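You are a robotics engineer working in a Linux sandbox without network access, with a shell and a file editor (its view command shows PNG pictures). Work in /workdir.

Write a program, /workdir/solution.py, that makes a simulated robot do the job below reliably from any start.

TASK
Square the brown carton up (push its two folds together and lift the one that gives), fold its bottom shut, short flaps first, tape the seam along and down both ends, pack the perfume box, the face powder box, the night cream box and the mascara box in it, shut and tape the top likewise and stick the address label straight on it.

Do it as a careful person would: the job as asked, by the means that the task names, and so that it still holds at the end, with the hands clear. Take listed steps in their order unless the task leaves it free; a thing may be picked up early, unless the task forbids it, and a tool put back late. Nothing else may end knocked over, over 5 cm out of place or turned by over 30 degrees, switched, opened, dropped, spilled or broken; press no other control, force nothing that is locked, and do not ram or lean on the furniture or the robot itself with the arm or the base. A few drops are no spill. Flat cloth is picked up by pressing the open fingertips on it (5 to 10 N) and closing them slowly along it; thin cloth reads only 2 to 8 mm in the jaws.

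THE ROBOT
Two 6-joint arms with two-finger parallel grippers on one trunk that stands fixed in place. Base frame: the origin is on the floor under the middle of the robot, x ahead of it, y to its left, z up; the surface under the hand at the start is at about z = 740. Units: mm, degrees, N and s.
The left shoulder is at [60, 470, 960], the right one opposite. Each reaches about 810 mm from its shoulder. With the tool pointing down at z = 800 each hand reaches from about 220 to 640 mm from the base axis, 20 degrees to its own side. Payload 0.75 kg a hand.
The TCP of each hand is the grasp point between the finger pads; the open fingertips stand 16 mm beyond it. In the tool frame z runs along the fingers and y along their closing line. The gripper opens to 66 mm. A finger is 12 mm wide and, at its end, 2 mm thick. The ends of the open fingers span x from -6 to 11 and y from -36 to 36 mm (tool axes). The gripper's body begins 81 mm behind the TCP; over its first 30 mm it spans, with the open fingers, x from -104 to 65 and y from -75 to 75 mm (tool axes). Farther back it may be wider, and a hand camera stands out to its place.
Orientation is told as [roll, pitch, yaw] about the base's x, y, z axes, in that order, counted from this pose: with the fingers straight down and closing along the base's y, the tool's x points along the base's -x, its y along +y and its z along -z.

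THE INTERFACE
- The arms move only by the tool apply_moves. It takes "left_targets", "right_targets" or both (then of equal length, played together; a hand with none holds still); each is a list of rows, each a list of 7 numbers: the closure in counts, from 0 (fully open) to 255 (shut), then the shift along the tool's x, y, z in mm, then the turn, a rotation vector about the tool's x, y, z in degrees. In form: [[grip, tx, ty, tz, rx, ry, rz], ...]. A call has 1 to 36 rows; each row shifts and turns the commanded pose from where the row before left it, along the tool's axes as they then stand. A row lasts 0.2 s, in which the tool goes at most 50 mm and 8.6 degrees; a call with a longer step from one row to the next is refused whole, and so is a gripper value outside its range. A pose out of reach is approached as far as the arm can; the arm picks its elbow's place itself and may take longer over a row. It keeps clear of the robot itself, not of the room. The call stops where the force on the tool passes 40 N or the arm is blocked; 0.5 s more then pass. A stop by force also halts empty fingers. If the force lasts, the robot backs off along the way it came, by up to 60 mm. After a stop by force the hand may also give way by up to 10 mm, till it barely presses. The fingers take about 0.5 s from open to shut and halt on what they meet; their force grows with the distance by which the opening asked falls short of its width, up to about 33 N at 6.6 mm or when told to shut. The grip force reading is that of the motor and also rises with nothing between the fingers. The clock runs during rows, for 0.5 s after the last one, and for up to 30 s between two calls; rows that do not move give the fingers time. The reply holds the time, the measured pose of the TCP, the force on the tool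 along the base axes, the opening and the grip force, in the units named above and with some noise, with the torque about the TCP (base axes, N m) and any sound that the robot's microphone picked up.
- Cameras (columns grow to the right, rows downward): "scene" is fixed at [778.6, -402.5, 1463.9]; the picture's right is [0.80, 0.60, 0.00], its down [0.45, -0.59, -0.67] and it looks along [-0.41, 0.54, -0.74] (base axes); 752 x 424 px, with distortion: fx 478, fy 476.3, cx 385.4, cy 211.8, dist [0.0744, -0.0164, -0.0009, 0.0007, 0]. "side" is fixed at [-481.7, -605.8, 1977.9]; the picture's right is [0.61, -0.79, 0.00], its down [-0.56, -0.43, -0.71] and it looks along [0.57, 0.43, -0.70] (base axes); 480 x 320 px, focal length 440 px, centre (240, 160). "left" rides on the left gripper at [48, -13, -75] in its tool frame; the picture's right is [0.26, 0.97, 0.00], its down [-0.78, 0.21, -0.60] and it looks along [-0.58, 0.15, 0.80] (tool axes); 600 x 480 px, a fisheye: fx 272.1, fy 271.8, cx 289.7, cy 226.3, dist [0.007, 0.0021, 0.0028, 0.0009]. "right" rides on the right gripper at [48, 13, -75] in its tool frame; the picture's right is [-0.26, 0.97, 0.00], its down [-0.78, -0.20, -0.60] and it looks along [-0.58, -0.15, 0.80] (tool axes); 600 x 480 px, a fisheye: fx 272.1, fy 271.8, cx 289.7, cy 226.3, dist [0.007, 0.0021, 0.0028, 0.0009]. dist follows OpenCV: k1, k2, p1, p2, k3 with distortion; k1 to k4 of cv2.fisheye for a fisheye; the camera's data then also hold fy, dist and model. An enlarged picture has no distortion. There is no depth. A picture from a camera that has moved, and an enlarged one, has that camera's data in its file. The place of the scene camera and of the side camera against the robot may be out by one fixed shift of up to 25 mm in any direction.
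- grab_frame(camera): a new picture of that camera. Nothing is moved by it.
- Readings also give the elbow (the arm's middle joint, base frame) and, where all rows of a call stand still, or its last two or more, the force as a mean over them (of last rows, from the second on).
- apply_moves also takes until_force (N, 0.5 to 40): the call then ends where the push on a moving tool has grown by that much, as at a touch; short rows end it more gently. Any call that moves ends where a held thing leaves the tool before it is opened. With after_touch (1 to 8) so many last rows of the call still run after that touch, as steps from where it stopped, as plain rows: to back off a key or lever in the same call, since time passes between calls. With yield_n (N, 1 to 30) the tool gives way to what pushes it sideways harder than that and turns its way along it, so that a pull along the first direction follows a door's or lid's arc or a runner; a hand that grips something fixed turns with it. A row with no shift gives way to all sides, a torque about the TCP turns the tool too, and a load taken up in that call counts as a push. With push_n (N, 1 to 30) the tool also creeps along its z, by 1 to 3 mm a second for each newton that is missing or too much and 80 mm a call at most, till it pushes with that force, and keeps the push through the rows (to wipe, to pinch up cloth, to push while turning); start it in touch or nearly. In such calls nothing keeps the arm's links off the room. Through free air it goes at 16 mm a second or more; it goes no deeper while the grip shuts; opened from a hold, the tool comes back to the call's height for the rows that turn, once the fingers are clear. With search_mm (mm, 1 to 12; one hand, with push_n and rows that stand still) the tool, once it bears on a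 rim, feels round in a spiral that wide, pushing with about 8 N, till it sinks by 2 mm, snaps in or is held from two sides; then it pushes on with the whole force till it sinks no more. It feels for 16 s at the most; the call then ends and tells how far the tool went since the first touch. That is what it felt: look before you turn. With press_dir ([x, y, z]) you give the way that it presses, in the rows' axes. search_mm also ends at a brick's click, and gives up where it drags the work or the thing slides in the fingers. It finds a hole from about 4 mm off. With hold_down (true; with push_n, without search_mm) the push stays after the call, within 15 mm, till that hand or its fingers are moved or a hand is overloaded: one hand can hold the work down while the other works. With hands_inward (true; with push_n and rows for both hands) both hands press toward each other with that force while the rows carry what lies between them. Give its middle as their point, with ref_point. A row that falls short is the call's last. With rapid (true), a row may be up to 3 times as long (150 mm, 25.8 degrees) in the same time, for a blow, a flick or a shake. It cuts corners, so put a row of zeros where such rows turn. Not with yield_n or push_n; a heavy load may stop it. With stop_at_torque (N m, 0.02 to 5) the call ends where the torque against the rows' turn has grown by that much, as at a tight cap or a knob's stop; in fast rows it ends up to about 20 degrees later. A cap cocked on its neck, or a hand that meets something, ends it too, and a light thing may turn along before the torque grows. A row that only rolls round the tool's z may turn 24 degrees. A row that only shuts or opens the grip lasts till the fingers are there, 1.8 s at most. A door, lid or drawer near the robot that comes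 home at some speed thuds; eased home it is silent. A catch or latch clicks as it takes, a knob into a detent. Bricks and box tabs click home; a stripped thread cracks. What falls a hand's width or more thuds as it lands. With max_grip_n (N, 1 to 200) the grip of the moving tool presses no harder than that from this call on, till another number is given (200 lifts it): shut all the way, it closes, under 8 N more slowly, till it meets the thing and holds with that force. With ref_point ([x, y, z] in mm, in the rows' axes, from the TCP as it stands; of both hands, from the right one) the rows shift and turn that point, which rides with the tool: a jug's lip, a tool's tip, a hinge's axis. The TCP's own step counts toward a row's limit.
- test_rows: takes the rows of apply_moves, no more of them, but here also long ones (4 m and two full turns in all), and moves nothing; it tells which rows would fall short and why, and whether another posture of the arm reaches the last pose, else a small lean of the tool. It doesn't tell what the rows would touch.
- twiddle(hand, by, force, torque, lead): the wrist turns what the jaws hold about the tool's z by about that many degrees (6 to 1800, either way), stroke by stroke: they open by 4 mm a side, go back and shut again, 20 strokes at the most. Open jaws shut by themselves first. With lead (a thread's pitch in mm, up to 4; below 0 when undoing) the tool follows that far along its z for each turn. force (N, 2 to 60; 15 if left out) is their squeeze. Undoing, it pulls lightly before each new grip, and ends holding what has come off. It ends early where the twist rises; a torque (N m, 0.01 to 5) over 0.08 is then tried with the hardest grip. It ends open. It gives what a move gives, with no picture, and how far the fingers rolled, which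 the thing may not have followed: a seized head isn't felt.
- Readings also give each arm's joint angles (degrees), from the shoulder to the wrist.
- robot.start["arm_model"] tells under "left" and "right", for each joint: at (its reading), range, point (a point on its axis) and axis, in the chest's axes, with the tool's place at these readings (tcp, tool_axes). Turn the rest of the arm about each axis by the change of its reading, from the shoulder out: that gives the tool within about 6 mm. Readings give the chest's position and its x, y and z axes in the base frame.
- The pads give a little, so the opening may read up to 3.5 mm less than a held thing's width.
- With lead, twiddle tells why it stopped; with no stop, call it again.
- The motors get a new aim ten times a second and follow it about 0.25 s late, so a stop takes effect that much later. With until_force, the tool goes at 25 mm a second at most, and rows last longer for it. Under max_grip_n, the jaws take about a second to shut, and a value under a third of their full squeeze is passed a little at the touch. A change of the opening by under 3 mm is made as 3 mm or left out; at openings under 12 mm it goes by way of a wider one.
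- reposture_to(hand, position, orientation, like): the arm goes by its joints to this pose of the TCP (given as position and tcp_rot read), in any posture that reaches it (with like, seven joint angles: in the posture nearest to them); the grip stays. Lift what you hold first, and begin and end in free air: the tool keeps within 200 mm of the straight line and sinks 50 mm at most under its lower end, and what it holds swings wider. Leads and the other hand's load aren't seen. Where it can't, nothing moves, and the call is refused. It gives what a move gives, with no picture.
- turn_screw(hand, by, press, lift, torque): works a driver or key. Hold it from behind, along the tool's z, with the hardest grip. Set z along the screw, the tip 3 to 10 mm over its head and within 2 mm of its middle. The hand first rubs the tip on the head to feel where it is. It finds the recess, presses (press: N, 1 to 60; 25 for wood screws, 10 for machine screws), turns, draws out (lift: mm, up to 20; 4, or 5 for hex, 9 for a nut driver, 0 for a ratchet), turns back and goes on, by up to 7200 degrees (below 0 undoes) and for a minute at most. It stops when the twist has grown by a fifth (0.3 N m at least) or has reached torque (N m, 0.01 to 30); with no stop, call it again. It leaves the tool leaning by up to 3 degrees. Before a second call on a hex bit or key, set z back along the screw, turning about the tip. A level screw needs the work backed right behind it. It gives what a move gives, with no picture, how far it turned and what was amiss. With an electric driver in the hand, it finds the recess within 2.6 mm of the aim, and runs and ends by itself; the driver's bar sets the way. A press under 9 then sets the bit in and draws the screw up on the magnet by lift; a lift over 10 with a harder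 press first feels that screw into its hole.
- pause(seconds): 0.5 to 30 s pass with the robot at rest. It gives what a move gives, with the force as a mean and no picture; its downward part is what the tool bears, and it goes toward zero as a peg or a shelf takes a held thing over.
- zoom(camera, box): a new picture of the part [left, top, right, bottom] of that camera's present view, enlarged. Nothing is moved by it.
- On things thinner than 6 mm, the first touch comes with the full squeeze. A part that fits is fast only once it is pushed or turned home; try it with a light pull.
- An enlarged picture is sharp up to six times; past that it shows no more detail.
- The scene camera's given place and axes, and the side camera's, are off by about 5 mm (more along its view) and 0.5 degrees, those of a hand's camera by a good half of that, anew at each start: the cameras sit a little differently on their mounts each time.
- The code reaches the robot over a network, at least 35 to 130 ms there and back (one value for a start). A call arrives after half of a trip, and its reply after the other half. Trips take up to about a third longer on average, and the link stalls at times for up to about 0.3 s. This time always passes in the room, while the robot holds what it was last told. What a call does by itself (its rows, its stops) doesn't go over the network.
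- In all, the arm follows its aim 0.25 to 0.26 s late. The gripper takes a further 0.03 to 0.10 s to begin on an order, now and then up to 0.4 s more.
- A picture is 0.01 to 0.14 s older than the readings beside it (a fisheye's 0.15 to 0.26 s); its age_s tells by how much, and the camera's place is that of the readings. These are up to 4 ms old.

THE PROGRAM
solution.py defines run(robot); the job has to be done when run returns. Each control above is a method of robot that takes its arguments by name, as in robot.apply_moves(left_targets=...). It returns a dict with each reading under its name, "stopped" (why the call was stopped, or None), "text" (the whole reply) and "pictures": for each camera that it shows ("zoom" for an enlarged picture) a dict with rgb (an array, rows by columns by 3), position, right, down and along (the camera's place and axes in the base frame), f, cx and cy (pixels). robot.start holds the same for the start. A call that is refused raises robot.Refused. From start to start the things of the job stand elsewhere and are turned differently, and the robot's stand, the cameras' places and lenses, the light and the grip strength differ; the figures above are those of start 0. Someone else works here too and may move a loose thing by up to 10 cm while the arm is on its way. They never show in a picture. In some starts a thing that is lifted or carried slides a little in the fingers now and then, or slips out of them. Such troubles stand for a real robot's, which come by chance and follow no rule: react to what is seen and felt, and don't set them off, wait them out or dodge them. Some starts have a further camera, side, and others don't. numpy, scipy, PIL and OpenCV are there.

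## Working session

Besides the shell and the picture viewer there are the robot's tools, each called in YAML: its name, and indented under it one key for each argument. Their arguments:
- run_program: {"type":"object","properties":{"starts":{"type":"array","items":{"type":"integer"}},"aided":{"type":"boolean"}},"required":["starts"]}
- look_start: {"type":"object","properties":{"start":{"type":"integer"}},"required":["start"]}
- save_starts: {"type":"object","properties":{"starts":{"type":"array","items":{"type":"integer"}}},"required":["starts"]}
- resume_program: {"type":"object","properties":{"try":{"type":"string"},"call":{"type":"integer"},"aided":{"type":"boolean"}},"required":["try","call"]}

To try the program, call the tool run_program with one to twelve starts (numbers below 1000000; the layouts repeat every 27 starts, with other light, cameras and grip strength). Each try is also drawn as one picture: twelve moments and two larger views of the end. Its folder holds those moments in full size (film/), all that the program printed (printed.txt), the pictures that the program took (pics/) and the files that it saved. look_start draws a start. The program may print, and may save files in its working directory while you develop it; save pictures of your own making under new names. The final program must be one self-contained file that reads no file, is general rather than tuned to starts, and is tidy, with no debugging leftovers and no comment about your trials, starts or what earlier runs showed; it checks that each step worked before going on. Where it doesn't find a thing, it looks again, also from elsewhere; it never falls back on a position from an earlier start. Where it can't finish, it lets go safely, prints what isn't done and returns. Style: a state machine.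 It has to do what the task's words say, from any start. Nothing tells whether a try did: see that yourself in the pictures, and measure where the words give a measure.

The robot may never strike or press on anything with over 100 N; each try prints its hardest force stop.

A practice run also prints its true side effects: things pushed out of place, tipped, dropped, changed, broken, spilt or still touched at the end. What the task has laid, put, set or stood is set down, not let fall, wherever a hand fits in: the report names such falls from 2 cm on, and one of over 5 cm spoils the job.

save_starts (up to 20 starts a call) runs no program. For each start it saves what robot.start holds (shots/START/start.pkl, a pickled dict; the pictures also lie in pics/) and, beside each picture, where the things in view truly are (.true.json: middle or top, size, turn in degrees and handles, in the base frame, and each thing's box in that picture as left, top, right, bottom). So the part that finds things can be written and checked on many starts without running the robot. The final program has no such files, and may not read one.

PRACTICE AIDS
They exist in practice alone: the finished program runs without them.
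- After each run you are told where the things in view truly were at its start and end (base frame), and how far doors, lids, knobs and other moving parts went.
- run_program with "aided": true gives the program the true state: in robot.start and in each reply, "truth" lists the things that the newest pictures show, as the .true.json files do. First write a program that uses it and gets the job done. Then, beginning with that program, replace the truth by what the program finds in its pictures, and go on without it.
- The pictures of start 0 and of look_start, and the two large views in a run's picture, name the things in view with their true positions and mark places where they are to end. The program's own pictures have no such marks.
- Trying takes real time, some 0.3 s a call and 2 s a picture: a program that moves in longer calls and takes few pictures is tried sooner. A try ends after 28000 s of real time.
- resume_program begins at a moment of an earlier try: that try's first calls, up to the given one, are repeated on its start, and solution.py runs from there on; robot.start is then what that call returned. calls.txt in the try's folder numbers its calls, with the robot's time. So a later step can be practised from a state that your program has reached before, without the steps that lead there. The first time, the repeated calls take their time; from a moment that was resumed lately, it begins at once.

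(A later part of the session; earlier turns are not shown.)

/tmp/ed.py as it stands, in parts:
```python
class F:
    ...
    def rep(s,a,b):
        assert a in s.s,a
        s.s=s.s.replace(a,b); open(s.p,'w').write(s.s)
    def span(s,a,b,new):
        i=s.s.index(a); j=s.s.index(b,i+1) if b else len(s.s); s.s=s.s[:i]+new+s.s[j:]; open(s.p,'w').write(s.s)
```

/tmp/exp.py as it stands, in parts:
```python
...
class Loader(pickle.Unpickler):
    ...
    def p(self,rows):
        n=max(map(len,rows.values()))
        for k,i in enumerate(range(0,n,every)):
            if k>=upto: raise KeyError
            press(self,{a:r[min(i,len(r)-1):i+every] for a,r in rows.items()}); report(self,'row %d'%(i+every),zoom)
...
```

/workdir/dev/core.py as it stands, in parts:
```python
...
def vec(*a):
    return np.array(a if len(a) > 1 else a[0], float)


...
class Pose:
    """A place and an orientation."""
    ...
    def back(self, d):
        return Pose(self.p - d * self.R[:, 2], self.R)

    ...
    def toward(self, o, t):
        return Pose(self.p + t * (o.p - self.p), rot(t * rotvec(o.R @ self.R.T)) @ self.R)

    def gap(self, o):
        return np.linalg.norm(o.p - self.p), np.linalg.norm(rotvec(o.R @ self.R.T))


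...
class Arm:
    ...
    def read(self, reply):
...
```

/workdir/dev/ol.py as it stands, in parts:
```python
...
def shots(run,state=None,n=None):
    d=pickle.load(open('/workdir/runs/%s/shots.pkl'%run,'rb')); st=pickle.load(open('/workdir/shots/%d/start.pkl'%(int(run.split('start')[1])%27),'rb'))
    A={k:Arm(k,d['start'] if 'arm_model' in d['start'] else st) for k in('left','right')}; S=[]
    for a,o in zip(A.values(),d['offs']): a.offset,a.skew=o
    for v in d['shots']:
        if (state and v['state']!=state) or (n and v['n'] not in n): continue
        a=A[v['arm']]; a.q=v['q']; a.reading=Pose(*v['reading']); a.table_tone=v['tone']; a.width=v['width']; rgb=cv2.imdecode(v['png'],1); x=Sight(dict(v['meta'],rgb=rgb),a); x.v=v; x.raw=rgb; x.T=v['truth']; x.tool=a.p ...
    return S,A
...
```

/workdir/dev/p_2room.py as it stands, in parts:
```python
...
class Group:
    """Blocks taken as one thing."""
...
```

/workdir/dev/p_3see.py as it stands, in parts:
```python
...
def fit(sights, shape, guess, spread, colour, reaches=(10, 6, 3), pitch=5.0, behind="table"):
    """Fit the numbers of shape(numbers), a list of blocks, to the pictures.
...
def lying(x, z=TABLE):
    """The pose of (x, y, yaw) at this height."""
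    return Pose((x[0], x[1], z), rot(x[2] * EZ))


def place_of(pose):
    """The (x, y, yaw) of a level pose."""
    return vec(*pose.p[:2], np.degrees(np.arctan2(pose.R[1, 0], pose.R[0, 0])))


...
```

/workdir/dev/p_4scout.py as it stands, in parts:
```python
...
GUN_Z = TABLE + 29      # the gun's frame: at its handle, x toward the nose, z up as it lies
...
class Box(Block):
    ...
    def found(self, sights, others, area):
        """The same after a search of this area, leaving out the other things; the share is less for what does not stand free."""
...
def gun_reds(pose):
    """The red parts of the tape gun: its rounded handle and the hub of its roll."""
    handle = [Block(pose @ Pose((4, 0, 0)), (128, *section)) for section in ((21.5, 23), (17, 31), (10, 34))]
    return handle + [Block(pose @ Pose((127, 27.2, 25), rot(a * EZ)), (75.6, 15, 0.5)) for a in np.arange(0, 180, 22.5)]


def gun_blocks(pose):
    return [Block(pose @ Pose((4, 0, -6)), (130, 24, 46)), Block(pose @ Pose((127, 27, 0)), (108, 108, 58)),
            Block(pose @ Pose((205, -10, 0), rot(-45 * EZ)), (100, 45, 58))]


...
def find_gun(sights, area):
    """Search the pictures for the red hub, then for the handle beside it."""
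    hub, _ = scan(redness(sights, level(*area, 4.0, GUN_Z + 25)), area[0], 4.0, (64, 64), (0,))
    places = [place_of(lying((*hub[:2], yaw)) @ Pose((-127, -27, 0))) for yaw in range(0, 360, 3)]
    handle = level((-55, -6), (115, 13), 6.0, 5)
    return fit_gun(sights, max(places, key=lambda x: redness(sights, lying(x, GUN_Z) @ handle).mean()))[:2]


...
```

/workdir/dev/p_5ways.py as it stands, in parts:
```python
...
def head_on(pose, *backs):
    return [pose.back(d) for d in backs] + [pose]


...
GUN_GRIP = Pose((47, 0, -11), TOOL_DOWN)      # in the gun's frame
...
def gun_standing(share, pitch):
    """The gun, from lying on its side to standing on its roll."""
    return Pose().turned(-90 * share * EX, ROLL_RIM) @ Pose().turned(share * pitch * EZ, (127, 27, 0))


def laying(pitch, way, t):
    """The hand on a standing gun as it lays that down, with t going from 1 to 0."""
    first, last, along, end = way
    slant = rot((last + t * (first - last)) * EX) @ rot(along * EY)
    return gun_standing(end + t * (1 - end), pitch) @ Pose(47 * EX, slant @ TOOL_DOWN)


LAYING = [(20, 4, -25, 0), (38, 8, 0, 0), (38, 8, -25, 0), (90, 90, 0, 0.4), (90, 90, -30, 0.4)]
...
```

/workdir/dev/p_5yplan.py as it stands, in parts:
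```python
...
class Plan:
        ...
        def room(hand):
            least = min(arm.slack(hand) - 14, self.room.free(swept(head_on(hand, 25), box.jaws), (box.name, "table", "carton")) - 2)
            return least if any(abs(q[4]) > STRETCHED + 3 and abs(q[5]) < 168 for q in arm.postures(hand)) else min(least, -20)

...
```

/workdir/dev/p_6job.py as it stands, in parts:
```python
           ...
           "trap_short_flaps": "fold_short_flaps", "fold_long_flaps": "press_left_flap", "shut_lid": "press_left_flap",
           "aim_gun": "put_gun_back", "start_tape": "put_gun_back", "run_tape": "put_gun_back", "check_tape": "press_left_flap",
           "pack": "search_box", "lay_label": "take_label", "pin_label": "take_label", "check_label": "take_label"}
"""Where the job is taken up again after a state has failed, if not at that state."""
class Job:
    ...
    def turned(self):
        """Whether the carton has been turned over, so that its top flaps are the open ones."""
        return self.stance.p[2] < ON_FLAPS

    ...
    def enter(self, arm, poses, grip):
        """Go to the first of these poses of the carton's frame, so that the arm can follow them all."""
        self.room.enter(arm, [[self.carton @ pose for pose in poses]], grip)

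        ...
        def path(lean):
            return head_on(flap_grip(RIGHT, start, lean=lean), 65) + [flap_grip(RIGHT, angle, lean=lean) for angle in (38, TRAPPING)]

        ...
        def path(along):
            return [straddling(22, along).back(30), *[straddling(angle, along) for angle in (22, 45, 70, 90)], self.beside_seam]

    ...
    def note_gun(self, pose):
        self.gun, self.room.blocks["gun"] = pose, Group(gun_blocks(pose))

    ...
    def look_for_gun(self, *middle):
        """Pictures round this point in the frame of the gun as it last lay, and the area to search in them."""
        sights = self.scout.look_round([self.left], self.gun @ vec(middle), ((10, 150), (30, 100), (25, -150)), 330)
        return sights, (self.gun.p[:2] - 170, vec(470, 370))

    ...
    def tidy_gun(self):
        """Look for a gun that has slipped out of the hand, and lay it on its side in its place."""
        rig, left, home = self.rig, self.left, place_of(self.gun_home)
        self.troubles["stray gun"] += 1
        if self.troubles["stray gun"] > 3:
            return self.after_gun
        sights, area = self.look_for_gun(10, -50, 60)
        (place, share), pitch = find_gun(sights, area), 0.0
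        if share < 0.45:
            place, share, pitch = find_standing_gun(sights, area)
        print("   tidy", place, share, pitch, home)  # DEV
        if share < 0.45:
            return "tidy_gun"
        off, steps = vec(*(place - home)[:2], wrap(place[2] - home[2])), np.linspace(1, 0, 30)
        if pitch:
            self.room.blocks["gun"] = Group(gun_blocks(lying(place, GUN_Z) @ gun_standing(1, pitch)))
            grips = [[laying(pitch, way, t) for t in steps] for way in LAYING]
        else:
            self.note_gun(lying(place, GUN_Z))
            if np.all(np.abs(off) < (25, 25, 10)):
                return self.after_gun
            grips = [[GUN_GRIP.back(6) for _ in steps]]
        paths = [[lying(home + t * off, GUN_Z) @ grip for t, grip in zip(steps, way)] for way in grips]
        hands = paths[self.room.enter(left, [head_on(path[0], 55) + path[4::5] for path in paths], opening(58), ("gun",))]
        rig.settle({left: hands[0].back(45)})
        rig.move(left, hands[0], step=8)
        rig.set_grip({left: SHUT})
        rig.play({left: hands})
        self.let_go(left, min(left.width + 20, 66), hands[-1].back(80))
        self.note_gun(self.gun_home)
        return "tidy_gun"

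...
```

View /workdir/runs/159_start300/film.png

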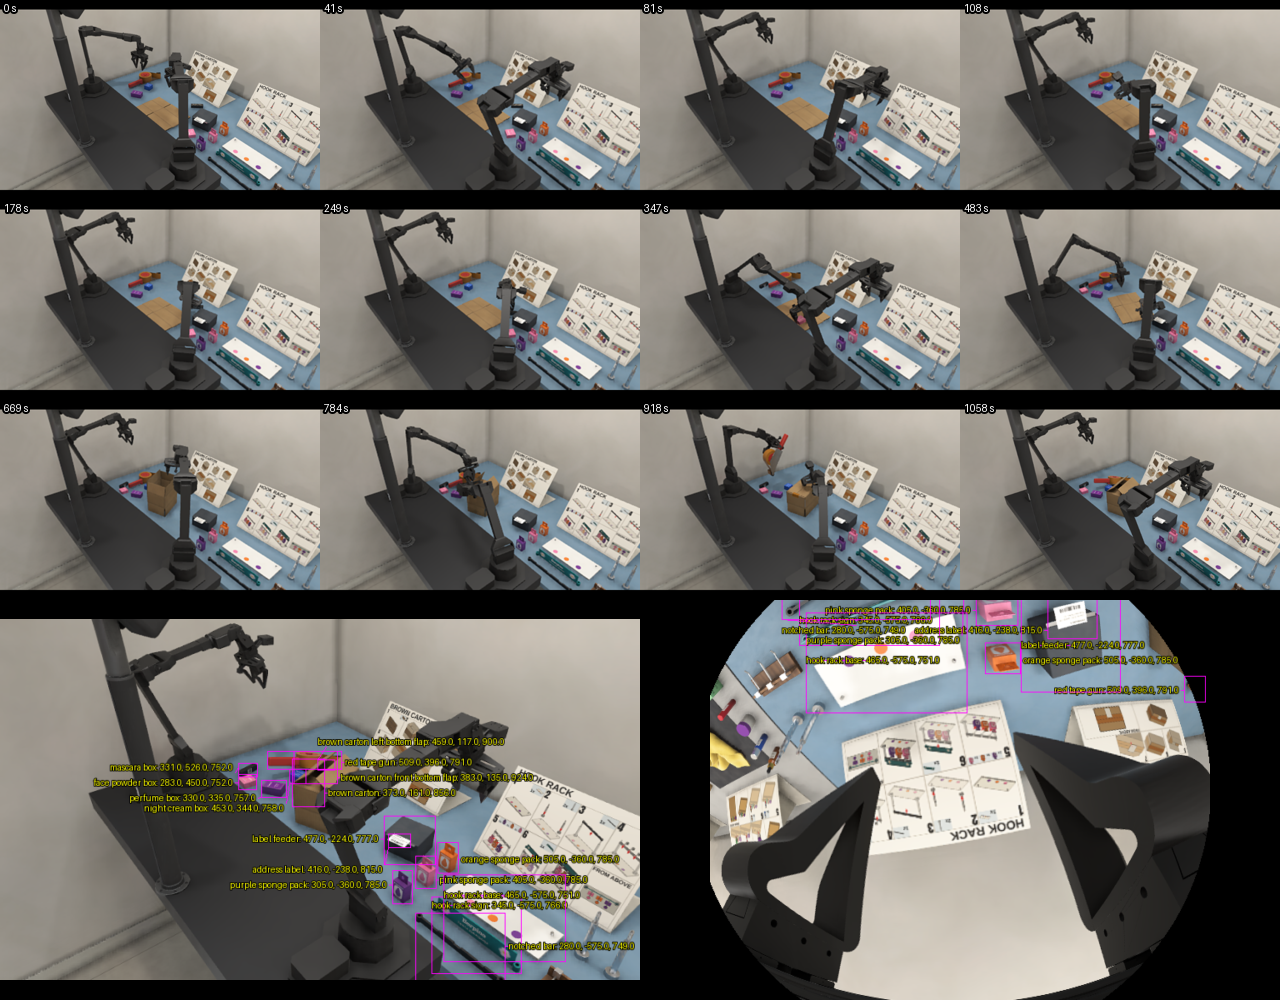

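```bash
cd /workdir; ls runs/159_start300/pics/*.png | tail -48 | xargs -n1 basename | tr '\n' ' '; cat dev/pv.py; sed -n 440,500p runs/159_start300/calls.txt | tr '\n' ';'; grep -n "def find_standing_gun" -A22 dev/p_*.py; grep -n "def find_gun" -B12 -A14 dev/p_*.py; sed -n 236,256p dev/p_5ways.py
```

```text
379_left.png 384_right.png 387_right.png 400_left.png 403_left.png 406_left.png 410_left.png 417_right.png 420_right.png 462_left.png 466_left.png 469_left.png 473_left.png 485_left.png 492_left.png 501_left.png 504_left.png 507_left.png 510_left.png 513_left.png 516_left.png 519_left.png 522_left.png 525_left.png 528_left.png 531_left.png 540_left.png 543_left.png 557_left.png 562_left.png 565_left.png 568_left.png 572_left.png 576_left.png 579_left.png 582_left.png 586_left.png 590_left.png 593_left.png 596_left.png 600_left.png 605_left.png 608_left.png 611_left.png 615_left.png 619_left.png 622_left.png 625_left.png """pv.py run from to [cols scale every]: sheet of the program's pictures"""
import sys,glob,cv2,json,numpy as np
run,a,b=sys.argv[1],int(sys.argv[2]),int(sys.argv[3]); cols,k,ev=(list(map(float,sys.argv[4:]))+[5,.45,1][len(sys.argv)-4:]); cols=int(cols)
t={int(l.split()[0]):l.split()[1] for l in open('/workdir/runs/%s/calls.txt'%run) if l[0].isdigit()}
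F=sorted((int(f.split('/')[-1].split('_')[0]),f) for f in glob.glob('/workdir/runs/%s/pics/*.png'%run)); ims=[]
for n,f in [x for x in F if a<=x[0]<=b][::int(ev)]:
    im=cv2.resize(cv2.imread(f),(int(600*k),int(480*k)),interpolation=cv2.INTER_AREA); p=json.load(open(f[:-3]+'json'))['position']
    cv2.putText(im,'%d %s %d,%d,%d'%(n,f.split('_')[-1][0],*p),(3,14),0,.45,(0,255,255),1); ims.append(im)
ims+=[0*ims[0]]*(-len(ims)%cols); cv2.imwrite('/workdir/v/a.png',np.vstack([np.hstack(ims[i:i+cols]) for i in range(0,len(ims),cols)]))
440 876.5 s pause;441 876.6 s grab_frame;442 878.8 s apply_moves;443 879.6 s apply_moves;444 880.3 s apply_moves;445 881.1 s apply_moves;446 881.9 s apply_moves;447 882.6 s apply_moves;448 883.8 s apply_moves;449 884.9 s pause;450 884.9 s grab_frame;451 885.8 s apply_moves;452 886.9 s pause;453 886.9 s grab_frame;454 887.8 s apply_moves;455 888.8 s pause;456 888.9 s grab_frame;457 891.7 s apply_moves;458 892.7 s pause;459 892.8 s grab_frame;460 895.7 s apply_moves;461 896.8 s pause;462 896.8 s grab_frame;463 898.1 s apply_moves;464 899.2 s pause;465 899.2 s grab_frame;466 900.7 s apply_moves;467 901.7 s pause;468 901.8 s grab_frame;469 903.2 s apply_moves;470 904.3 s pause;471 904.3 s grab_frame;472 906.0 s apply_moves;473 907.0 s pause;474 907.1 s grab_frame;475 908.5 s apply_moves;476 909.5 s pause;477 909.6 s grab_frame;478 910.6 s apply_moves;479 911.7 s pause;480 911.8 s grab_frame;481 915.0 s apply_moves;482 917.8 s apply_moves;483 925.1 s apply_moves;484 928.0 s apply_moves;485 929.0 s apply_moves;486 930.8 s apply_moves;487 931.8 s pause;488 931.9 s grab_frame;489 933.4 s apply_moves;490 934.5 s pause;491 934.5 s grab_frame;492 936.0 s apply_moves;493 937.7 s apply_moves;494 943.3 s apply_moves;495 944.1 s apply_moves;496 944.8 s apply_moves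;497 948.4 s apply_moves;498 949.6 s apply_moves;499 952.7 s pause;500 953.6 s apply_moves;dev/p_4scout.py:223:def find_standing_gun(sights, area):
dev/p_4scout.py-224-    """Search the pictures for the handle of a gun that stands on its roll: its place, the share that agrees and its pitch."""
dev/p_4scout.py-225-    found = []
dev/p_4scout.py-226-    for pitch in GUN_RESTS:
dev/p_4scout.py-227-        stance = gun_standing(1, pitch)
dev/p_4scout.py-228-        handle, _ = scan(redness(sights, level(*area, 4.0, GUN_Z + stance.p[2])), area[0], 4.0, (100, 28))
dev/p_4scout.py-229-        for turn in (0, 180):
dev/p_4scout.py-230-            guess = place_of(lying(handle + (0, 0, turn)) @ Pose(-stance.p))
dev/p_4scout.py-231-            place, share, _ = fit(sights, lambda x: gun_reds(lying(x, GUN_Z) @ stance)[:3], guess, (20, 20, 12), "red",
dev/p_4scout.py-232-                                  (24, 16, 10, 6, 3), 4.0, "not red")
dev/p_4scout.py-233-            found.append((place, share, pitch))
dev/p_4scout.py-234-    return max(found, key=lambda one: one[1])
dev/p_4scout.py-235-
dev/p_4scout.py-236-
dev/p_4scout.py-237-class Scout:
dev/p_4scout.py-238-    """Takes the hand cameras to where they see."""
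dev/p_4scout.py-239-
dev/p_4scout.py-240-    def __init__(self, rig, room):
dev/p_4scout.py-241-        self.rig, self.room = rig, room
dev/p_4scout.py-242-
dev/p_4scout.py-243-    def shot(self, arm):
dev/p_4scout.py-244-        self.rig.note(self.rig.robot.pause(seconds=0.5))
dev/p_4scout.py-245-        return Sight(self.rig.robot.grab_frame(camera=arm.name)["pictures"][arm.name], arm)
dev/p_4scout.py-203-            Block(pose @ Pose((205, -10, 0), rot(-45 * EZ)), (100, 45, 58))]
dev/p_4scout.py-204-
dev/p_4scout.py-205-
dev/p_4scout.py-206-def fit_gun(sights, guess, reaches=(10, 6, 3)):
dev/p_4scout.py-207-    return fit(sights, lambda x: gun_reds(lying(x, GUN_Z)), guess, (10, 10, 6), "red", reaches, 4.0, "not red")
dev/p_4scout.py-208-
dev/p_4scout.py-209-
dev/p_4scout.py-210-def redness(sights, points):
dev/p_4scout.py-211-    votes = vec([s.shows("red", points) for s in sights]).sum(0)
dev/p_4scout.py-212-    return np.float32(votes / (votes + 0.5 + 3 * sum(s.shows("table", points) for s in sights)))
dev/p_4scout.py-213-
dev/p_4scout.py-214-
dev/p_4scout.py:215:def find_gun(sights, area):
dev/p_4scout.py-216-    """Search the pictures for the red hub, then for the handle beside it."""
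dev/p_4scout.py-217-    hub, _ = scan(redness(sights, level(*area, 4.0, GUN_Z + 25)), area[0], 4.0, (64, 64), (0,))
dev/p_4scout.py-218-    places = [place_of(lying((*hub[:2], yaw)) @ Pose((-127, -27, 0))) for yaw in range(0, 360, 3)]
dev/p_4scout.py-219-    handle = level((-55, -6), (115, 13), 6.0, 5)
dev/p_4scout.py-220-    return fit_gun(sights, max(places, key=lambda x: redness(sights, lying(x, GUN_Z) @ handle).mean()))[:2]
dev/p_4scout.py-221-
dev/p_4scout.py-222-
dev/p_4scout.py-223-def find_standing_gun(sights, area):
dev/p_4scout.py-224-    """Search the pictures for the handle of a gun that stands on its roll: its place, the share that agrees and its pitch."""
dev/p_4scout.py-225-    found = []
dev/p_4scout.py-226-    for pitch in GUN_RESTS:
dev/p_4scout.py-227-        stance = gun_standing(1, pitch)
dev/p_4scout.py-228-        handle, _ = scan(redness(sights, level(*area, 4.0, GUN_Z + stance.p[2])), area[0], 4.0, (100, 28))
dev/p_4scout.py-229-        for turn in (0, 180):
GUN_RESTS = -21.6, 48.0      # standing on its roll, it leans on the end of its handle or on its nose
GUN_REACH = 550.0      # with the wrist farther out, the shoulder does not lift the gun


def slipped(x):
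    """The hand's pose on the gun after that has shifted and turned in the fingers."""
    return GUN_GRIP @ Pose().turned(x[3:], (4, 0, -11)).shifted(x[:3])


def gun_at(s, z, tilt, lean=0.0, swing=2.0):
    """The gun in the carton's frame, its roller on the seam's line, its handle raised by the tilt and leaning toward the hand.

    At the near end it is swung a little, which keeps the forearm's roll off its stop."""
    axes = rot(-lean * EX) @ np.stack([-vec(cosd(tilt), 0, sind(tilt)), vec(-sind(tilt), 0, cosd(tilt)), EY], 1)
    return Pose((s, 0, z), rot(np.interp(s, (-ENDS - 14, -ENDS, -55), (-swing - 3, -swing, 0)) * EZ) @ axes) @ Pose(-ROLLER)


def gun_rising(gun, slide):
    """The gun as it is rolled up over the rim of its tape, which keeps its weight off the fingers."""
    drawn = vec(max((gun @ (250 * EY))[0] - 465, 0), slide, 0)      # to where the arm can lift it
    return [(gun @ Pose().turned(-80 * t * EX, ROLL_RIM)).shifted(-t * drawn) for t in np.linspace(0, 1, 19)]
```

```bash
cd /workdir; python3 dev/pv.py 159_start300 462 586 6 0.42 1
```

```text
(no output)
```

View /workdir/v/a.png

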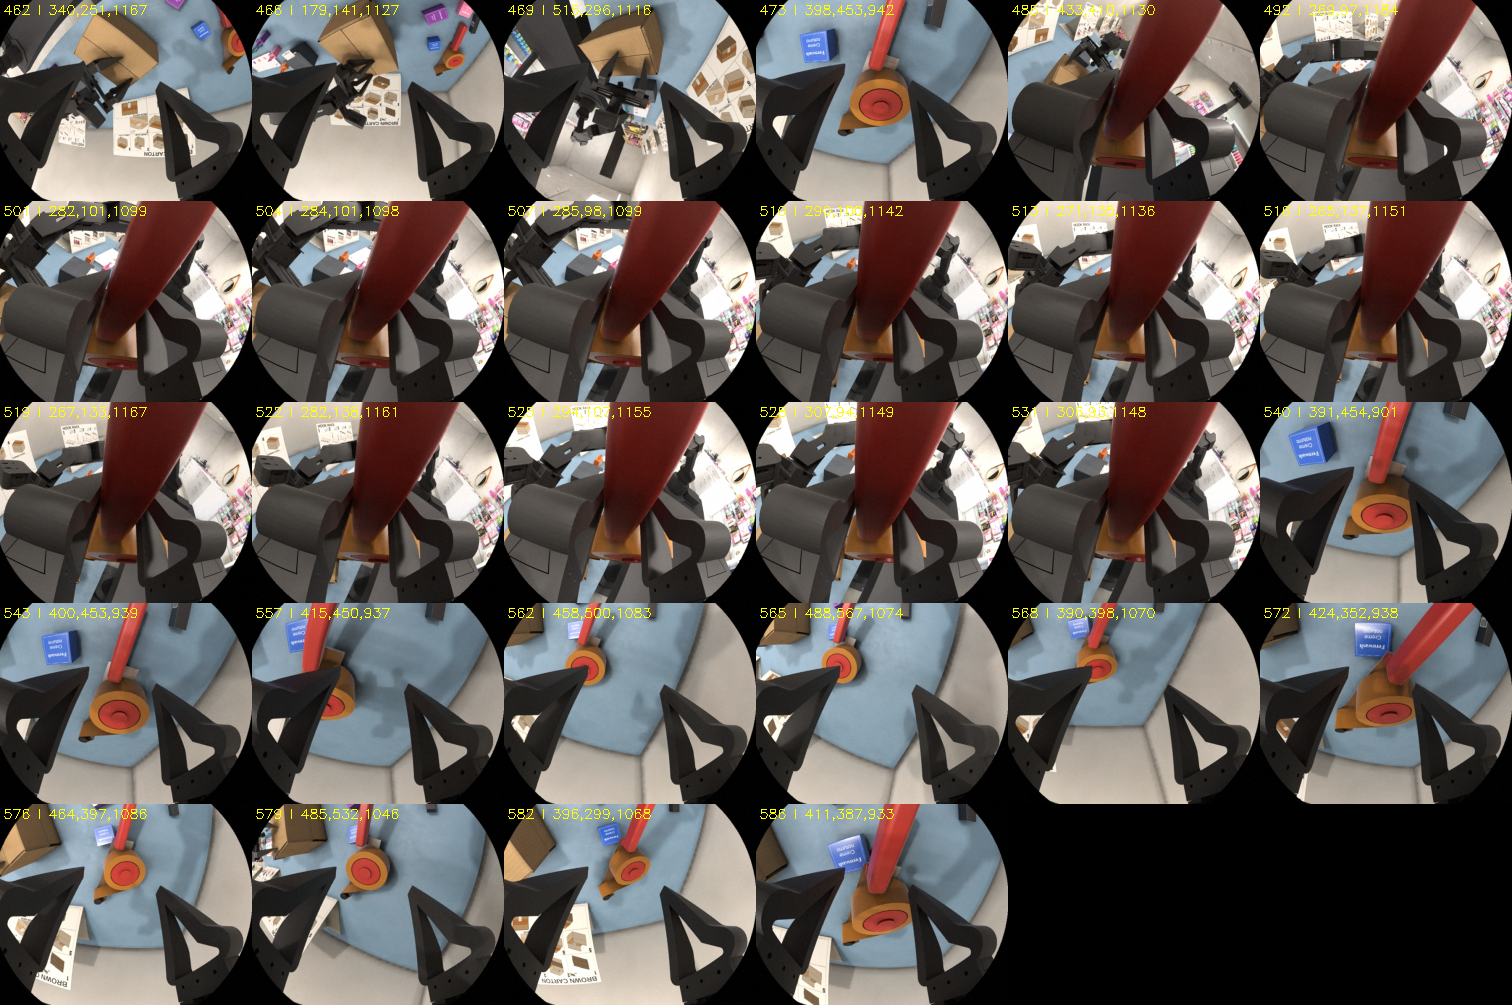

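```bash
cd /workdir; sed -n 188,208p dev/p_4scout.py; grep -n "def fit(" -A48 dev/p_3see.py; grep -n "def slide" -B3 -A16 dev/p_5yplan.py; grep -n "def waiting_room" -A24 dev/p_5yplan.py; grep -n "gun" dev/p_5yplan.py; sed -n 226,237p dev/p_5ways.py; grep -n "class Pose" -A52 dev/core.py
```

```text
        for way in (place, place + (0, 0, 180)):
            body = feeder_blocks(way)[0].pose @ level((-40, -45), (81, 91), 10.0, 10)
            if solid(sights, body, 2).mean() > 0.9 and share > best[1]:
                best = way, share
    return best


def gun_reds(pose):
    """The red parts of the tape gun: its rounded handle and the hub of its roll."""
    handle = [Block(pose @ Pose((4, 0, 0)), (128, *section)) for section in ((21.5, 23), (17, 31), (10, 34))]
    return handle + [Block(pose @ Pose((127, 27.2, 25), rot(a * EZ)), (75.6, 15, 0.5)) for a in np.arange(0, 180, 22.5)]


def gun_blocks(pose):
    return [Block(pose @ Pose((4, 0, -6)), (130, 24, 46)), Block(pose @ Pose((127, 27, 0)), (108, 108, 58)),
            Block(pose @ Pose((205, -10, 0), rot(-45 * EZ)), (100, 45, 58))]


def fit_gun(sights, guess, reaches=(10, 6, 3)):
    return fit(sights, lambda x: gun_reds(lying(x, GUN_Z)), guess, (10, 10, 6), "red", reaches, 4.0, "not red")

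134:def fit(sights, shape, guess, spread, colour, reaches=(10, 6, 3), pitch=5.0, behind="table"):
135-    """Fit the numbers of shape(numbers), a list of blocks, to the pictures.
136-
137-    Returns them, the share of the visible outline that agrees, and their standard errors."""
138-    x, guess, spread = vec(guess), vec(guess), vec(spread)
139-    for reach in reaches:
140-        matches = [Match(s, shape(x), colour, reach, pitch, behind) for s in sights]
141-
142-        def residuals(x):
143-            c = corners(shape(x))
144-            return np.concatenate([softened(m.misses(c), reach / 3) / 3 for m in matches] + [(x - guess) / spread])
145-
146-        result = least_squares(residuals, x, x_scale=spread, diff_step=None, max_nfev=8, xtol=1e-4, ftol=1e-3)
147-        x = result.x
148-    misses = np.abs(np.concatenate([m.misses(corners(shape(x))) for m in matches]))
149-    share = np.sum(misses < 2.2) / (len(misses) + sum(m.doubts for m in matches) + 3)
150-    return x, share, np.sqrt(np.diag(np.linalg.inv(result.jac.T @ result.jac)))
151-
152-
153-def scan(score, origin, pitch, size, yaws=range(0, 180, 6), ring=10.0):
154-    """The best place (x, y, yaw) and its worth for a rectangle on a map that is high inside it and low round it."""
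155-    n = int(np.hypot(*size) / 2 / pitch + ring / pitch) + 1
156-    grid = np.stack(np.meshgrid(*[np.arange(-n, n + 1) * pitch] * 2, indexing="ij"), -1)
157-    best = (-np.inf, None)
158-    for yaw in yaws:
159-        out = (np.abs(grid @ rot(yaw * EZ)[:2, :2]) - vec(size) / 2).max(-1)
160-        inner, band = out < 0, (out > 2) & (out < 2 + ring)
161-        worth = cv2.filter2D(score, -1, np.float32(inner / inner.sum() - 0.5 * band / band.sum()), borderType=cv2.BORDER_CONSTANT)
162-        at = np.unravel_index(worth.argmax(), worth.shape)
163-        if worth[at] > best[0]:
164-            best = worth[at], vec(*(vec(origin[:2]) + pitch * vec(at)), yaw)
165-    return best[1], best[0]
166-
167-
168-def level(origin, extent, pitch, z):
169-    """A level grid of points."""
170-    x, y = np.meshgrid(*[o + np.arange(0, e, pitch) for o, e in zip(origin, extent)], indexing="ij")
171-    return np.stack([x, y, np.full_like(x, z)], -1)
172-
173-
174-def lying(x, z=TABLE):
175-    """The pose of (x, y, yaw) at this height."""
176-    return Pose((x[0], x[1], z), rot(x[2] * EZ))
177-
178-
179-def place_of(pose):
180-    """The (x, y, yaw) of a level pose."""
181-    return vec(*pose.p[:2], np.degrees(np.arctan2(pose.R[1, 0], pose.R[0, 0])))
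182-
109-        yield work.slack(place) - 10
110-        yield self.room.free(work.at(place))
111-
112:    def slide(self, gun):
113-        """How far the gun has to be drawn away from the wall as it is raised."""
114-        return next((s for s in range(60, 220, 20) if gap(self.room.blocks["wall"], self.gun_sweep(gun, s)) > 20), 220)
115-
116-    @staticmethod
117-    def gun_sweep(gun, slide):
118-        poses = gun_rising(gun, slide)
119-        poses = poses[::3] + sample(poses[-1], [gun_aloft(gun)], 40, 15)
120-        return np.vstack([swept([p @ GUN_GRIP for p in poses], 66)] + [balls_of(gun_blocks(p)) for p in poses])
121-
122-    @staticmethod
123-    def drag_sweep(stops):
124-        rim = shell(-116, 116, -172, 172, 10, 10, 15)
125-        rim = rim[(np.abs(rim[:, :2]) > (115, 171)).any(1)]
126-        return np.vstack([placed(lying(x), rim) for a, b in zip(stops, stops[1:])
127-                          for x in stepped([a, b], int(np.abs((b - a) * (1, 1, 3)).max() / 12) + 1)])
128-
197:    def waiting_room(self, box, *grips):
198-        """By how much a box keeps out of the work, and leaves room to pack it and for these other grips."""
199-        yield self.rig.left.slack(box.foot @ box_grip(box, 0)) - 25
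200-        yield gap(box, self.busy)
201-        yield self.standing_room(box) - 7
202-        yield self.packing_room(box)
203-        yield from (self.hand_room(box, grip) for grip in grips)
204-
205-    def waiting_place(self, box, grip):
206-        places = [(x, y, bearing(self.rig.left, (x, y)) + turn)
207-                  for x, y, turn in product(range(250, 660, 15), range(120, 640, 15), (0, -40, 40, -80, 80))]
208-        return box.at(self.best(places, (330, 450, 0), lambda x: self.waiting_room(box.at(x), grip)))
6:    """Each hand's poses at the station, in its frame, and the balls of the carton and the gun as they move there."""
9:        guns = [middle @ gun_at(*key) for key in TAPING[::2] + TAPING[-4:]]
10:        poses[left] += [gun @ GUN_GRIP for gun in guns]
15:        things += [block for gun in guns for block in gun_blocks(gun)]
57:    def __init__(self, rig, room, edge, flat, gun):
70:                               self.gun_sweep(gun, self.slide(gun)), *map(self.drag_sweep, legs), swept(hands)])
93:        near, far = (lying(place, TABLE + z) @ gun_at(*key[:3]) @ GUN_GRIP for z, key in ((ON_BOTTOM, AGAINST_THE_END[0]), (ON_FLAPS, CUTTING[0])))
112:    def slide(self, gun):
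113:        """How far the gun has to be drawn away from the wall as it is raised."""
114:        return next((s for s in range(60, 220, 20) if gap(self.room.blocks["wall"], self.gun_sweep(gun, s)) > 20), 220)
117:    def gun_sweep(gun, slide):
118:        poses = gun_rising(gun, slide)
119:        poses = poses[::3] + sample(poses[-1], [gun_aloft(gun)], 40, 15)
120:        return np.vstack([swept([p @ GUN_GRIP for p in poses], 66)] + [balls_of(gun_blocks(p)) for p in poses])
def tongs(arm, off=0.0, along=-57.0):
    """A hand, half open, with both fingertips on a long wall; at this corner it stays higher than the feeder as the carton tips."""
    return touch((along, arm.side * (WIDTH / 2 + CARD + off), 33), -arm.side * EY)


GUN_GRIP = Pose((47, 0, -11), TOOL_DOWN)      # in the gun's frame
ROLLER, ROLLER_RADIUS, ROLL_RIM = vec(234.2, -32.8, 0), 12.5, vec(120, 80.5, -26)
GUN_LOAD = 0.33, GUN_GRIP.inv() @ vec(132, 12, 0)
ENDS = LENGTH / 2 + CARD + ROLLER_RADIUS      # the roller's middle as it runs on an end wall
TOP = LID + ROLLER_RADIUS      # and on the shut flaps
GUN_RESTS = -21.6, 48.0      # standing on its roll, it leans on the end of its handle or on its nose
GUN_REACH = 550.0      # with the wrist farther out, the shoulder does not lift the gun
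74:class Pose:
75-    """A place and an orientation."""
76-
77-    def __init__(self, p=(0, 0, 0), R=None):
78-        self.p = vec(p)
79-        self.R = np.eye(3) if R is None else R
80-
81-    def __matmul__(self, o):
82-        if isinstance(o, Pose):
83-            return Pose(self.p + self.R @ o.p, self.R @ o.R)
84-        return vec(o) @ self.R.T + self.p
85-
86-    def inv(self):
87-        return Pose(-self.R.T @ self.p, self.R.T)
88-
89-    def shifted(self, d):
90-        return Pose(self.p + vec(d), self.R)
91-
92-    def back(self, d):
93-        return Pose(self.p - d * self.R[:, 2], self.R)
94-
95-    def turned(self, v, about):
96-        Q = rot(v)
97-        return Pose(vec(about) + Q @ (self.p - vec(about)), Q @ self.R)
98-
99-    def toward(self, o, t):
100-        return Pose(self.p + t * (o.p - self.p), rot(t * rotvec(o.R @ self.R.T)) @ self.R)
101-
102-    def gap(self, o):
103-        return np.linalg.norm(o.p - self.p), np.linalg.norm(rotvec(o.R @ self.R.T))
104-
105-
106-# ---------------------------------------------------------------- arms
107-
108-class Arm:
109-    """One arm: kinematics, its joints' give and friction, and where it was last told to be."""
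110-
111-    JOINTS = [0, 1, 3, 4, 5, 6]
112-    GIVE = vec(0.68, 0.22, 0.2, 0.9, 0.45, 4.8)          # degrees per N m
113-
114-    def __init__(self, name, start):
115-        m, chest = start["arm_model"][name], vec(start["chest position"])
116-        self.name, self.side = name, 1 if name == "left" else -1
117-        self.at = vec(m["at"])[self.JOINTS]
118-        self.limits = vec(m["range"])[self.JOINTS]
119-        self.points = vec(m["point"])[self.JOINTS] + chest
120-        self.axes = np.array([unit(m["axis"][i]) for i in self.JOINTS])
121-        u, _, vt = np.linalg.svd(vec(m["tool_axes"]).T)
122-        self.home = Pose(vec(m["tcp"]) + chest, u @ vt)
123-        self.lengths = np.linalg.norm(np.diff([*self.points[[1, 2, 4]], self.home.p], axis=0), axis=1)
124-        self.offset = np.zeros(6)    # true joint angles less those read
125-        self.skew = np.zeros(6)      # how the camera sits off its given place
126-        self.cast, self.table_tone = None, vec(-0.26, 0.03, 5.05)      # as its camera shows colours
```

```bash
cd /workdir; grep -H "   tidy" runs/*/printed.txt | tail -24; cat dev/ol.py; for r in $(grep -l "   tidy" runs/*/printed.txt); do ls -la $(dirname $r)/shots.pkl 2>&1; done; grep -n "    def move" -A8 dev/core.py;  grep -n "    def enter" -A42 dev/p_2room.py
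```

```text
runs/136_start186/printed.txt:   tidy (array([413.6, 489.8, -65.2]), np.float64(0.08695652173913043)) (array([557. , 479.3, 155.7]), np.float64(0.13804713804713806)) [482.4 436.3 -21. ]
runs/136_start186/printed.txt:   tidy (array([421.5, 485.7, -66.6]), np.float64(0.06164383561643835)) (array([555.6, 479.1, 155.8]), np.float64(0.13993174061433447)) [482.4 436.3 -21. ]
runs/136_start186/printed.txt:   tidy (array([421.1, 487. , -66.7]), np.float64(0.06004618937644342)) (array([557.1, 478.5, 155.1]), np.float64(0.13898305084745763)) [482.4 436.3 -21. ]
runs/137_start186/printed.txt:   tidy [372.1 295.9 -18. ] 0.8459016393442623 48.0 [482.4 436.3 -21. ]
runs/137_start186/printed.txt:   tidy [371.7 296.7 -18.4] 0.8478260869565217 48.0 [482.4 436.3 -21. ]
runs/138_start186/printed.txt:   tidy [375.  309.4 -25.2] 0.8321167883211679 48.0 [482.4 436.3 -21. ]
runs/138_start186/printed.txt:   tidy [479.1 427.5 -15.9] 0.9705882352941176 0.0 [482.4 436.3 -21. ]
runs/139_start186/printed.txt:   tidy [362.2 390.2 -46.3] 0.8844984802431611 48.0 [482.4 436.3 -21. ]
runs/139_start186/printed.txt:   tidy [362.2 390.3 -46.4] 0.8753709198813057 48.0 [482.4 436.3 -21. ]
runs/140_start186/printed.txt:   tidy [411.9 302.7 -27.5] 0.8494623655913979 48.0 [482.4 436.3 -21. ]
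runs/140_start186/printed.txt:   tidy [412.4 302.  -27.1] 0.8597122302158273 48.0 [482.4 436.3 -21. ]
runs/141_start186/printed.txt:   tidy [333.5 386.8 -37.1] 0.9464882943143813 -21.6 [482.4 436.3 -21. ]
runs/141_start186/printed.txt:   tidy [333.6 386.5 -37.1] 0.9461279461279462 -21.6 [482.4 436.3 -21. ]
runs/142_start186/printed.txt:   tidy [448.1 306.2 -28.6] 0.9526184538653366 -21.6 [482.4 436.3 -21. ]
runs/142_start186/printed.txt:   tidy [458.9 455.1 -23. ] 0.9849624060150376 0.0 [482.4 436.3 -21. ]
"""offline: exec this, then S,A=shots('073_start12')"""
import pickle,sys,glob,time,json
exec(open('/workdir/dev/core.py').read())
for f in sorted(glob.glob('/workdir/dev/p_*.py')): exec(open(f).read())
np.set_printoptions(precision=1,suppress=True,linewidth=200)
def shots(run,state=None,n=None):
    d=pickle.load(open('/workdir/runs/%s/shots.pkl'%run,'rb')); st=pickle.load(open('/workdir/shots/%d/start.pkl'%(int(run.split('start')[1])%27),'rb'))
    A={k:Arm(k,d['start'] if 'arm_model' in d['start'] else st) for k in('left','right')}; S=[]
    for a,o in zip(A.values(),d['offs']): a.offset,a.skew=o
    for v in d['shots']:
        if (state and v['state']!=state) or (n and v['n'] not in n): continue
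        a=A[v['arm']]; a.q=v['q']; a.reading=Pose(*v['reading']); a.table_tone=v['tone']; a.width=v['width']; rgb=cv2.imdecode(v['png'],1); x=Sight(dict(v['meta'],rgb=rgb),a); x.v=v; x.raw=rgb; x.T=v['truth']; x.tool=a.pose; S.append(x)
    return S,A
def alltruth(S):
    T={}
    for s in S: T.update(s.T)
    return T
def overlay(s,blocks,m=None,k=1.5):
    im=cv2.resize(s.raw[...,::-1],None,fx=k,fy=k,interpolation=cv2.INTER_CUBIC); a,b,t,_=s.rim(blocks,3); c=corners(blocks)
    for p in s.project(c[a]+t*(c[b]-c[a])): cv2.circle(im,tuple(np.int32((p+.5)*k-.5)),1,(255,255,0),-1)
    if m is not None:
        for p in m.pixels: cv2.circle(im,tuple(np.int32((p+.5)*k-.5)),1,(0,255,0),-1)
    cv2.putText(im,str(s.v['n']),(3,14),0,.5,(0,255,255),1)
    return im
def ortho(v,F,u0,u1,v0,v1,S=3,step=20):
    u,w=np.meshgrid(np.arange(u0*S,u1*S)/S,np.arange(v1*S,v0*S,-1)/S)
    im=v.pick(v.raw,v.project(F@np.stack([u,w,0*u],-1)))[...,::-1].copy()
    for a in range(u0,u1,step): cv2.line(im,((a-u0)*S,0),((a-u0)*S,9999),(255,255,0),1); cv2.putText(im,str(a),((a-u0)*S,14),0,.35,(255,255,255))
    for a in range(v0,v1,step): cv2.line(im,(0,(v1-a)*S),(9999,(v1-a)*S),(255,255,0),1); cv2.putText(im,str(a),(4,(v1-a)*S),0,.35,(255,255,255))
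    return im
def sheet(ims,cols,name='/workdir/v/a.png'):
    h,w=max(i.shape[0] for i in ims),max(i.shape[1] for i in ims); ims=[np.pad(i,((0,h-i.shape[0]),(0,w-i.shape[1]),(0,0))) for i in ims]; ims+=[0*ims[0]]*(-len(ims)%cols)
    cv2.imwrite(name,np.vstack([np.hstack(ims[i:i+cols]) for i in range(0,len(ims),cols)]))
-rw-r--r-- 1 agent agent 3272603 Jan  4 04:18 runs/136_start186/shots.pkl
-rw-r--r-- 1 agent agent 2378703 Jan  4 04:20 runs/137_start186/shots.pkl
-rw-r--r-- 1 agent agent 2373761 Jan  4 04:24 runs/138_start186/shots.pkl
-rw-r--r-- 1 agent agent 2365219 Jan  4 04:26 runs/139_start186/shots.pkl
-rw-r--r-- 1 agent agent 2368997 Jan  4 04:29 runs/140_start186/shots.pkl
-rw-r--r-- 1 agent agent 3408497 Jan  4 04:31 runs/141_start186/shots.pkl
-rw-r--r-- 1 agent agent 3419042 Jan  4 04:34 runs/142_start186/shots.pkl
362:    def move(self, arm, *ways, step=30.0, turn=6.0, grip=None, push=None, **options):
363-        self.play({arm: sample(arm.goal, ways, step, turn)}, {arm: grip}, {arm: push}, **options)
364-
365:    def move_all(self, ways, step=30.0, turn=6.0, **options):
366-        self.play({arm: sample(arm.goal, way, step, turn) for arm, way in ways.items()}, **options)
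367-
368-    def settle(self, goals, within=1.0):
369-        """Go to these poses in free air and take out what the joints' friction leaves."""
370-        for _ in range(4):
371-            self.move_all({arm: [goal] for arm, goal in goals.items()}, 15.0, free=True)
372-            if all(arm.pose.gap(goal)[0] < within for arm, goal in goals.items()):
373-                break
189:    def enter(self, arm, paths, grip, but=("carton", "table")):
190-        """Go to the beginning of the best of these paths; returns its number."""
191-        rank, qs, room = self.choose(arm, paths, None if grip is None else 66 * (1 - grip / 255), but)
192-        print("   enter", arm.name, rank, qs[0].round(), qs[-1].round(), round(room))  # DEV
193-        if room < -self.leeway:
194-            raise Trouble("no room for the %s hand" % arm.name)
195-        self.travel(arm, qs[0], grip)
196-        return rank
```

```bash
cd /workdir; mkdir -p /tmp/dev_bak_159 && cp dev/core.py dev/p_*.py /tmp/dev_bak_159/; python3 - <<'E'
import sys; sys.path.insert(0,'/workdir/dev')
from ed import F
f=F('p_4scout.py')
f.rep('''def find_standing_gun(sights, area):
    """Search the pictures for the handle of a gun that stands on its roll: its place, the share that agrees and its pitch."""
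''','''def find_propped_gun(sights, place):
    """Fit a gun that lies near this place with its handle up on something: its pose and the share that agrees."""
    def pose(x):
        return lying(x, GUN_Z + x[3]) @ Pose().turned((*x[4:], 0), (127, 27, 0))

    x, share, _ = max((fit(sights, lambda x: gun_reds(pose(x)), (*place, *tilt), (20, 20, 12, 10, 15, 15), "red", (24, 16, 10, 6, 3), 4.0,
                           "not red") for tilt in ((5, 0, 5), (12, -10, 12), (20, -15, 25))), key=lambda found: found[1])
    return pose(x), share * (np.hypot(*x[4:]) < 45)


def find_standing_gun(sights, area):
    """Search the pictures for the handle of a gun that stands on its roll: how it would lie, the share that agrees and its pitch."""
''')
f.rep('''            found.append((place, share, pitch))
    return max(found, key=lambda one: one[1])
''','''            found.append((lying(place, GUN_Z), share, pitch))
    return max(found, key=lambda one: one[1])


def find_fallen_gun(sights, area):
    """The same for a gun that may also lie, flat or propped up; then it has no pitch."""
    place, share = find_gun(sights, area)
    flat = lying(place, GUN_Z), share, 0.0
    if share > 0.8:
        return flat
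    propped = *find_propped_gun(sights, place), 0.0
    return propped if propped[1] > 0.7 else max(flat, find_standing_gun(sights, area), key=lambda found: found[1])
''')
f=F('p_6job.py')
f.rep('''           "aim_gun": "put_gun_back", "start_tape": "put_gun_back", "run_tape": "put_gun_back", "check_tape": "press_left_flap",
           "pack": "search_box", "lay_label": "take_label", "pin_label": "take_label", "check_label": "take_label"}''',
'''           "take_gun": "put_gun_back", "aim_gun": "put_gun_back", "start_tape": "put_gun_back", "run_tape": "put_gun_back",
           "check_tape": "press_left_flap", "pack": "search_box", "lay_label": "take_label", "pin_label": "take_label",
           "check_label": "take_label"}''')
f.span('''        sights, area = self.look_for_gun(10, -50, 60)
''','''        hands = paths[self.room.enter(left, [head_on(path[0], 55)''','''        gun, share, pitch = find_fallen_gun(*self.look_for_gun(10, -50, 60))
        print("   tidy", gun, share, pitch, home)  # DEV
        if share < 0.45:
            return "tidy_gun"
        steps = np.linspace(1, 0, 30)
        if pitch:
            self.room.blocks["gun"] = Group(gun_blocks(gun @ gun_standing(1, pitch)))
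            paths = [[home.toward(gun, t) @ laying(pitch, way, t) for t in steps] for way in LAYING]
        else:
            self.note_gun(gun)
            if np.all(vec(gun.gap(home)) < (28, 10)):
                return self.after_gun
            paths = [[drawn_home(gun, home, t) @ GUN_GRIP.back(6) for t in steps]]
''')
f.rep("rig, left, home = self.rig, self.left, place_of(self.gun_home)","rig, left, home = self.rig, self.left, self.gun_home")
f.rep('if self.troubles["stray gun"] > 3:','if self.troubles["stray gun"] % 4 == 0:')
f=F('p_5ways.py')
f.rep('''def laying(pitch, way, t):''','''def drawn_home(gun, home, t):
    """A lying gun on its way home, with t going from 1 to 0; if it is propped up, it comes down only at the end."""
    tilted = home.toward(gun, min(3 * t, 1))
    return Pose((*home.toward(gun, t).p[:2], tilted.p[2]), tilted.R)


def laying(pitch, way, t):''')
E
grep -n "def tidy_gun" -A32 dev/p_6job.py
cat > /tmp/t.py <<'E'
exec(open('/workdir/dev/ol.py').read())
for run in ('137_start186','139_start186','141_start186','142_start186'):
    S,A=shots(run,'tidy_gun')
    for a in A.values(): a.cast=None
    for i in range(0,len(S),3):
        t=time.time(); area=(vec(482.4,436.3)-170,vec(470,370)); p,s=find_gun(S[i:i+3],area); g,s2=find_propped_gun(S[i:i+3],p); r=find_fallen_gun(S[i:i+3],area)
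        print(run,i,round(s,2),round(s2,2),place_of(r[0]),round(r[1],2),r[2],round(time.time()-t,1))
E
timeout 300 python3 /tmp/t.py
```

```text
832:    def tidy_gun(self):
833-        """Look for a gun that has slipped out of the hand, and lay it on its side in its place."""
834-        rig, left, home = self.rig, self.left, self.gun_home
835-        self.troubles["stray gun"] += 1
836-        if self.troubles["stray gun"] % 4 == 0:
837-            return self.after_gun
838-        gun, share, pitch = find_fallen_gun(*self.look_for_gun(10, -50, 60))
839-        print("   tidy", gun, share, pitch, home)  # DEV
840-        if share < 0.45:
841-            return "tidy_gun"
842-        steps = np.linspace(1, 0, 30)
843-        if pitch:
844-            self.room.blocks["gun"] = Group(gun_blocks(gun @ gun_standing(1, pitch)))
845-            paths = [[home.toward(gun, t) @ laying(pitch, way, t) for t in steps] for way in LAYING]
846-        else:
847-            self.note_gun(gun)
848-            if np.all(vec(gun.gap(home)) < (28, 10)):
849-                return self.after_gun
850-            paths = [[drawn_home(gun, home, t) @ GUN_GRIP.back(6) for t in steps]]
851-        hands = paths[self.room.enter(left, [head_on(path[0], 55) + path[4::5] for path in paths], opening(58), ("gun",))]
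852-        rig.settle({left: hands[0].back(45)})
853-        rig.move(left, hands[0], step=8)
854-        rig.set_grip({left: SHUT})
855-        rig.play({left: hands})
856-        self.let_go(left, min(left.width + 20, 66), hands[-1].back(80))
857-        self.note_gun(self.gun_home)
858-        return "tidy_gun"
859-
860-    def check_tape(self):
861-        """Let go of the carton and see whether the tape runs all the way; if not, the seam is taped again."""
862-        if self.holding[self.right]:
863-            above = self.right.goal.shifted(20 * EZ)
864-            self.let_go(self.right, 66, above, above.back(60), step=12)
137_start186 0 0.1 0.13 [371.9 296.  -18. ] 0.85 48.0 1.7
137_start186 3 0.1 0.15 [371.5 296.7 -18.4] 0.85 48.0 1.6
139_start186 0 0.1 0.12 [362.  390.3 -46.4] 0.89 48.0 1.6
139_start186 3 0.09 0.13 [362.  390.3 -46.4] 0.87 48.0 1.6
141_start186 0 0.08 0.15 [403.2 339.  -42.6] 0.82 48.0 1.6
141_start186 3 0.2 0.25 [333.3 386.8 -37.1] 0.94 -21.6 1.6
141_start186 6 0.2 0.27 [333.4 386.5 -37.1] 0.95 -21.6 1.6
142_start186 0 0.17 0.22 [447.9 306.4 -28.6] 0.96 -21.6 1.6
142_start186 3 0.17 0.21 [447.9 306.2 -28.6] 0.95 -21.6 1.6
142_start186 6 0.99 0.99 [458.7 455.1 -23. ] 0.99 0.0 0.6
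```

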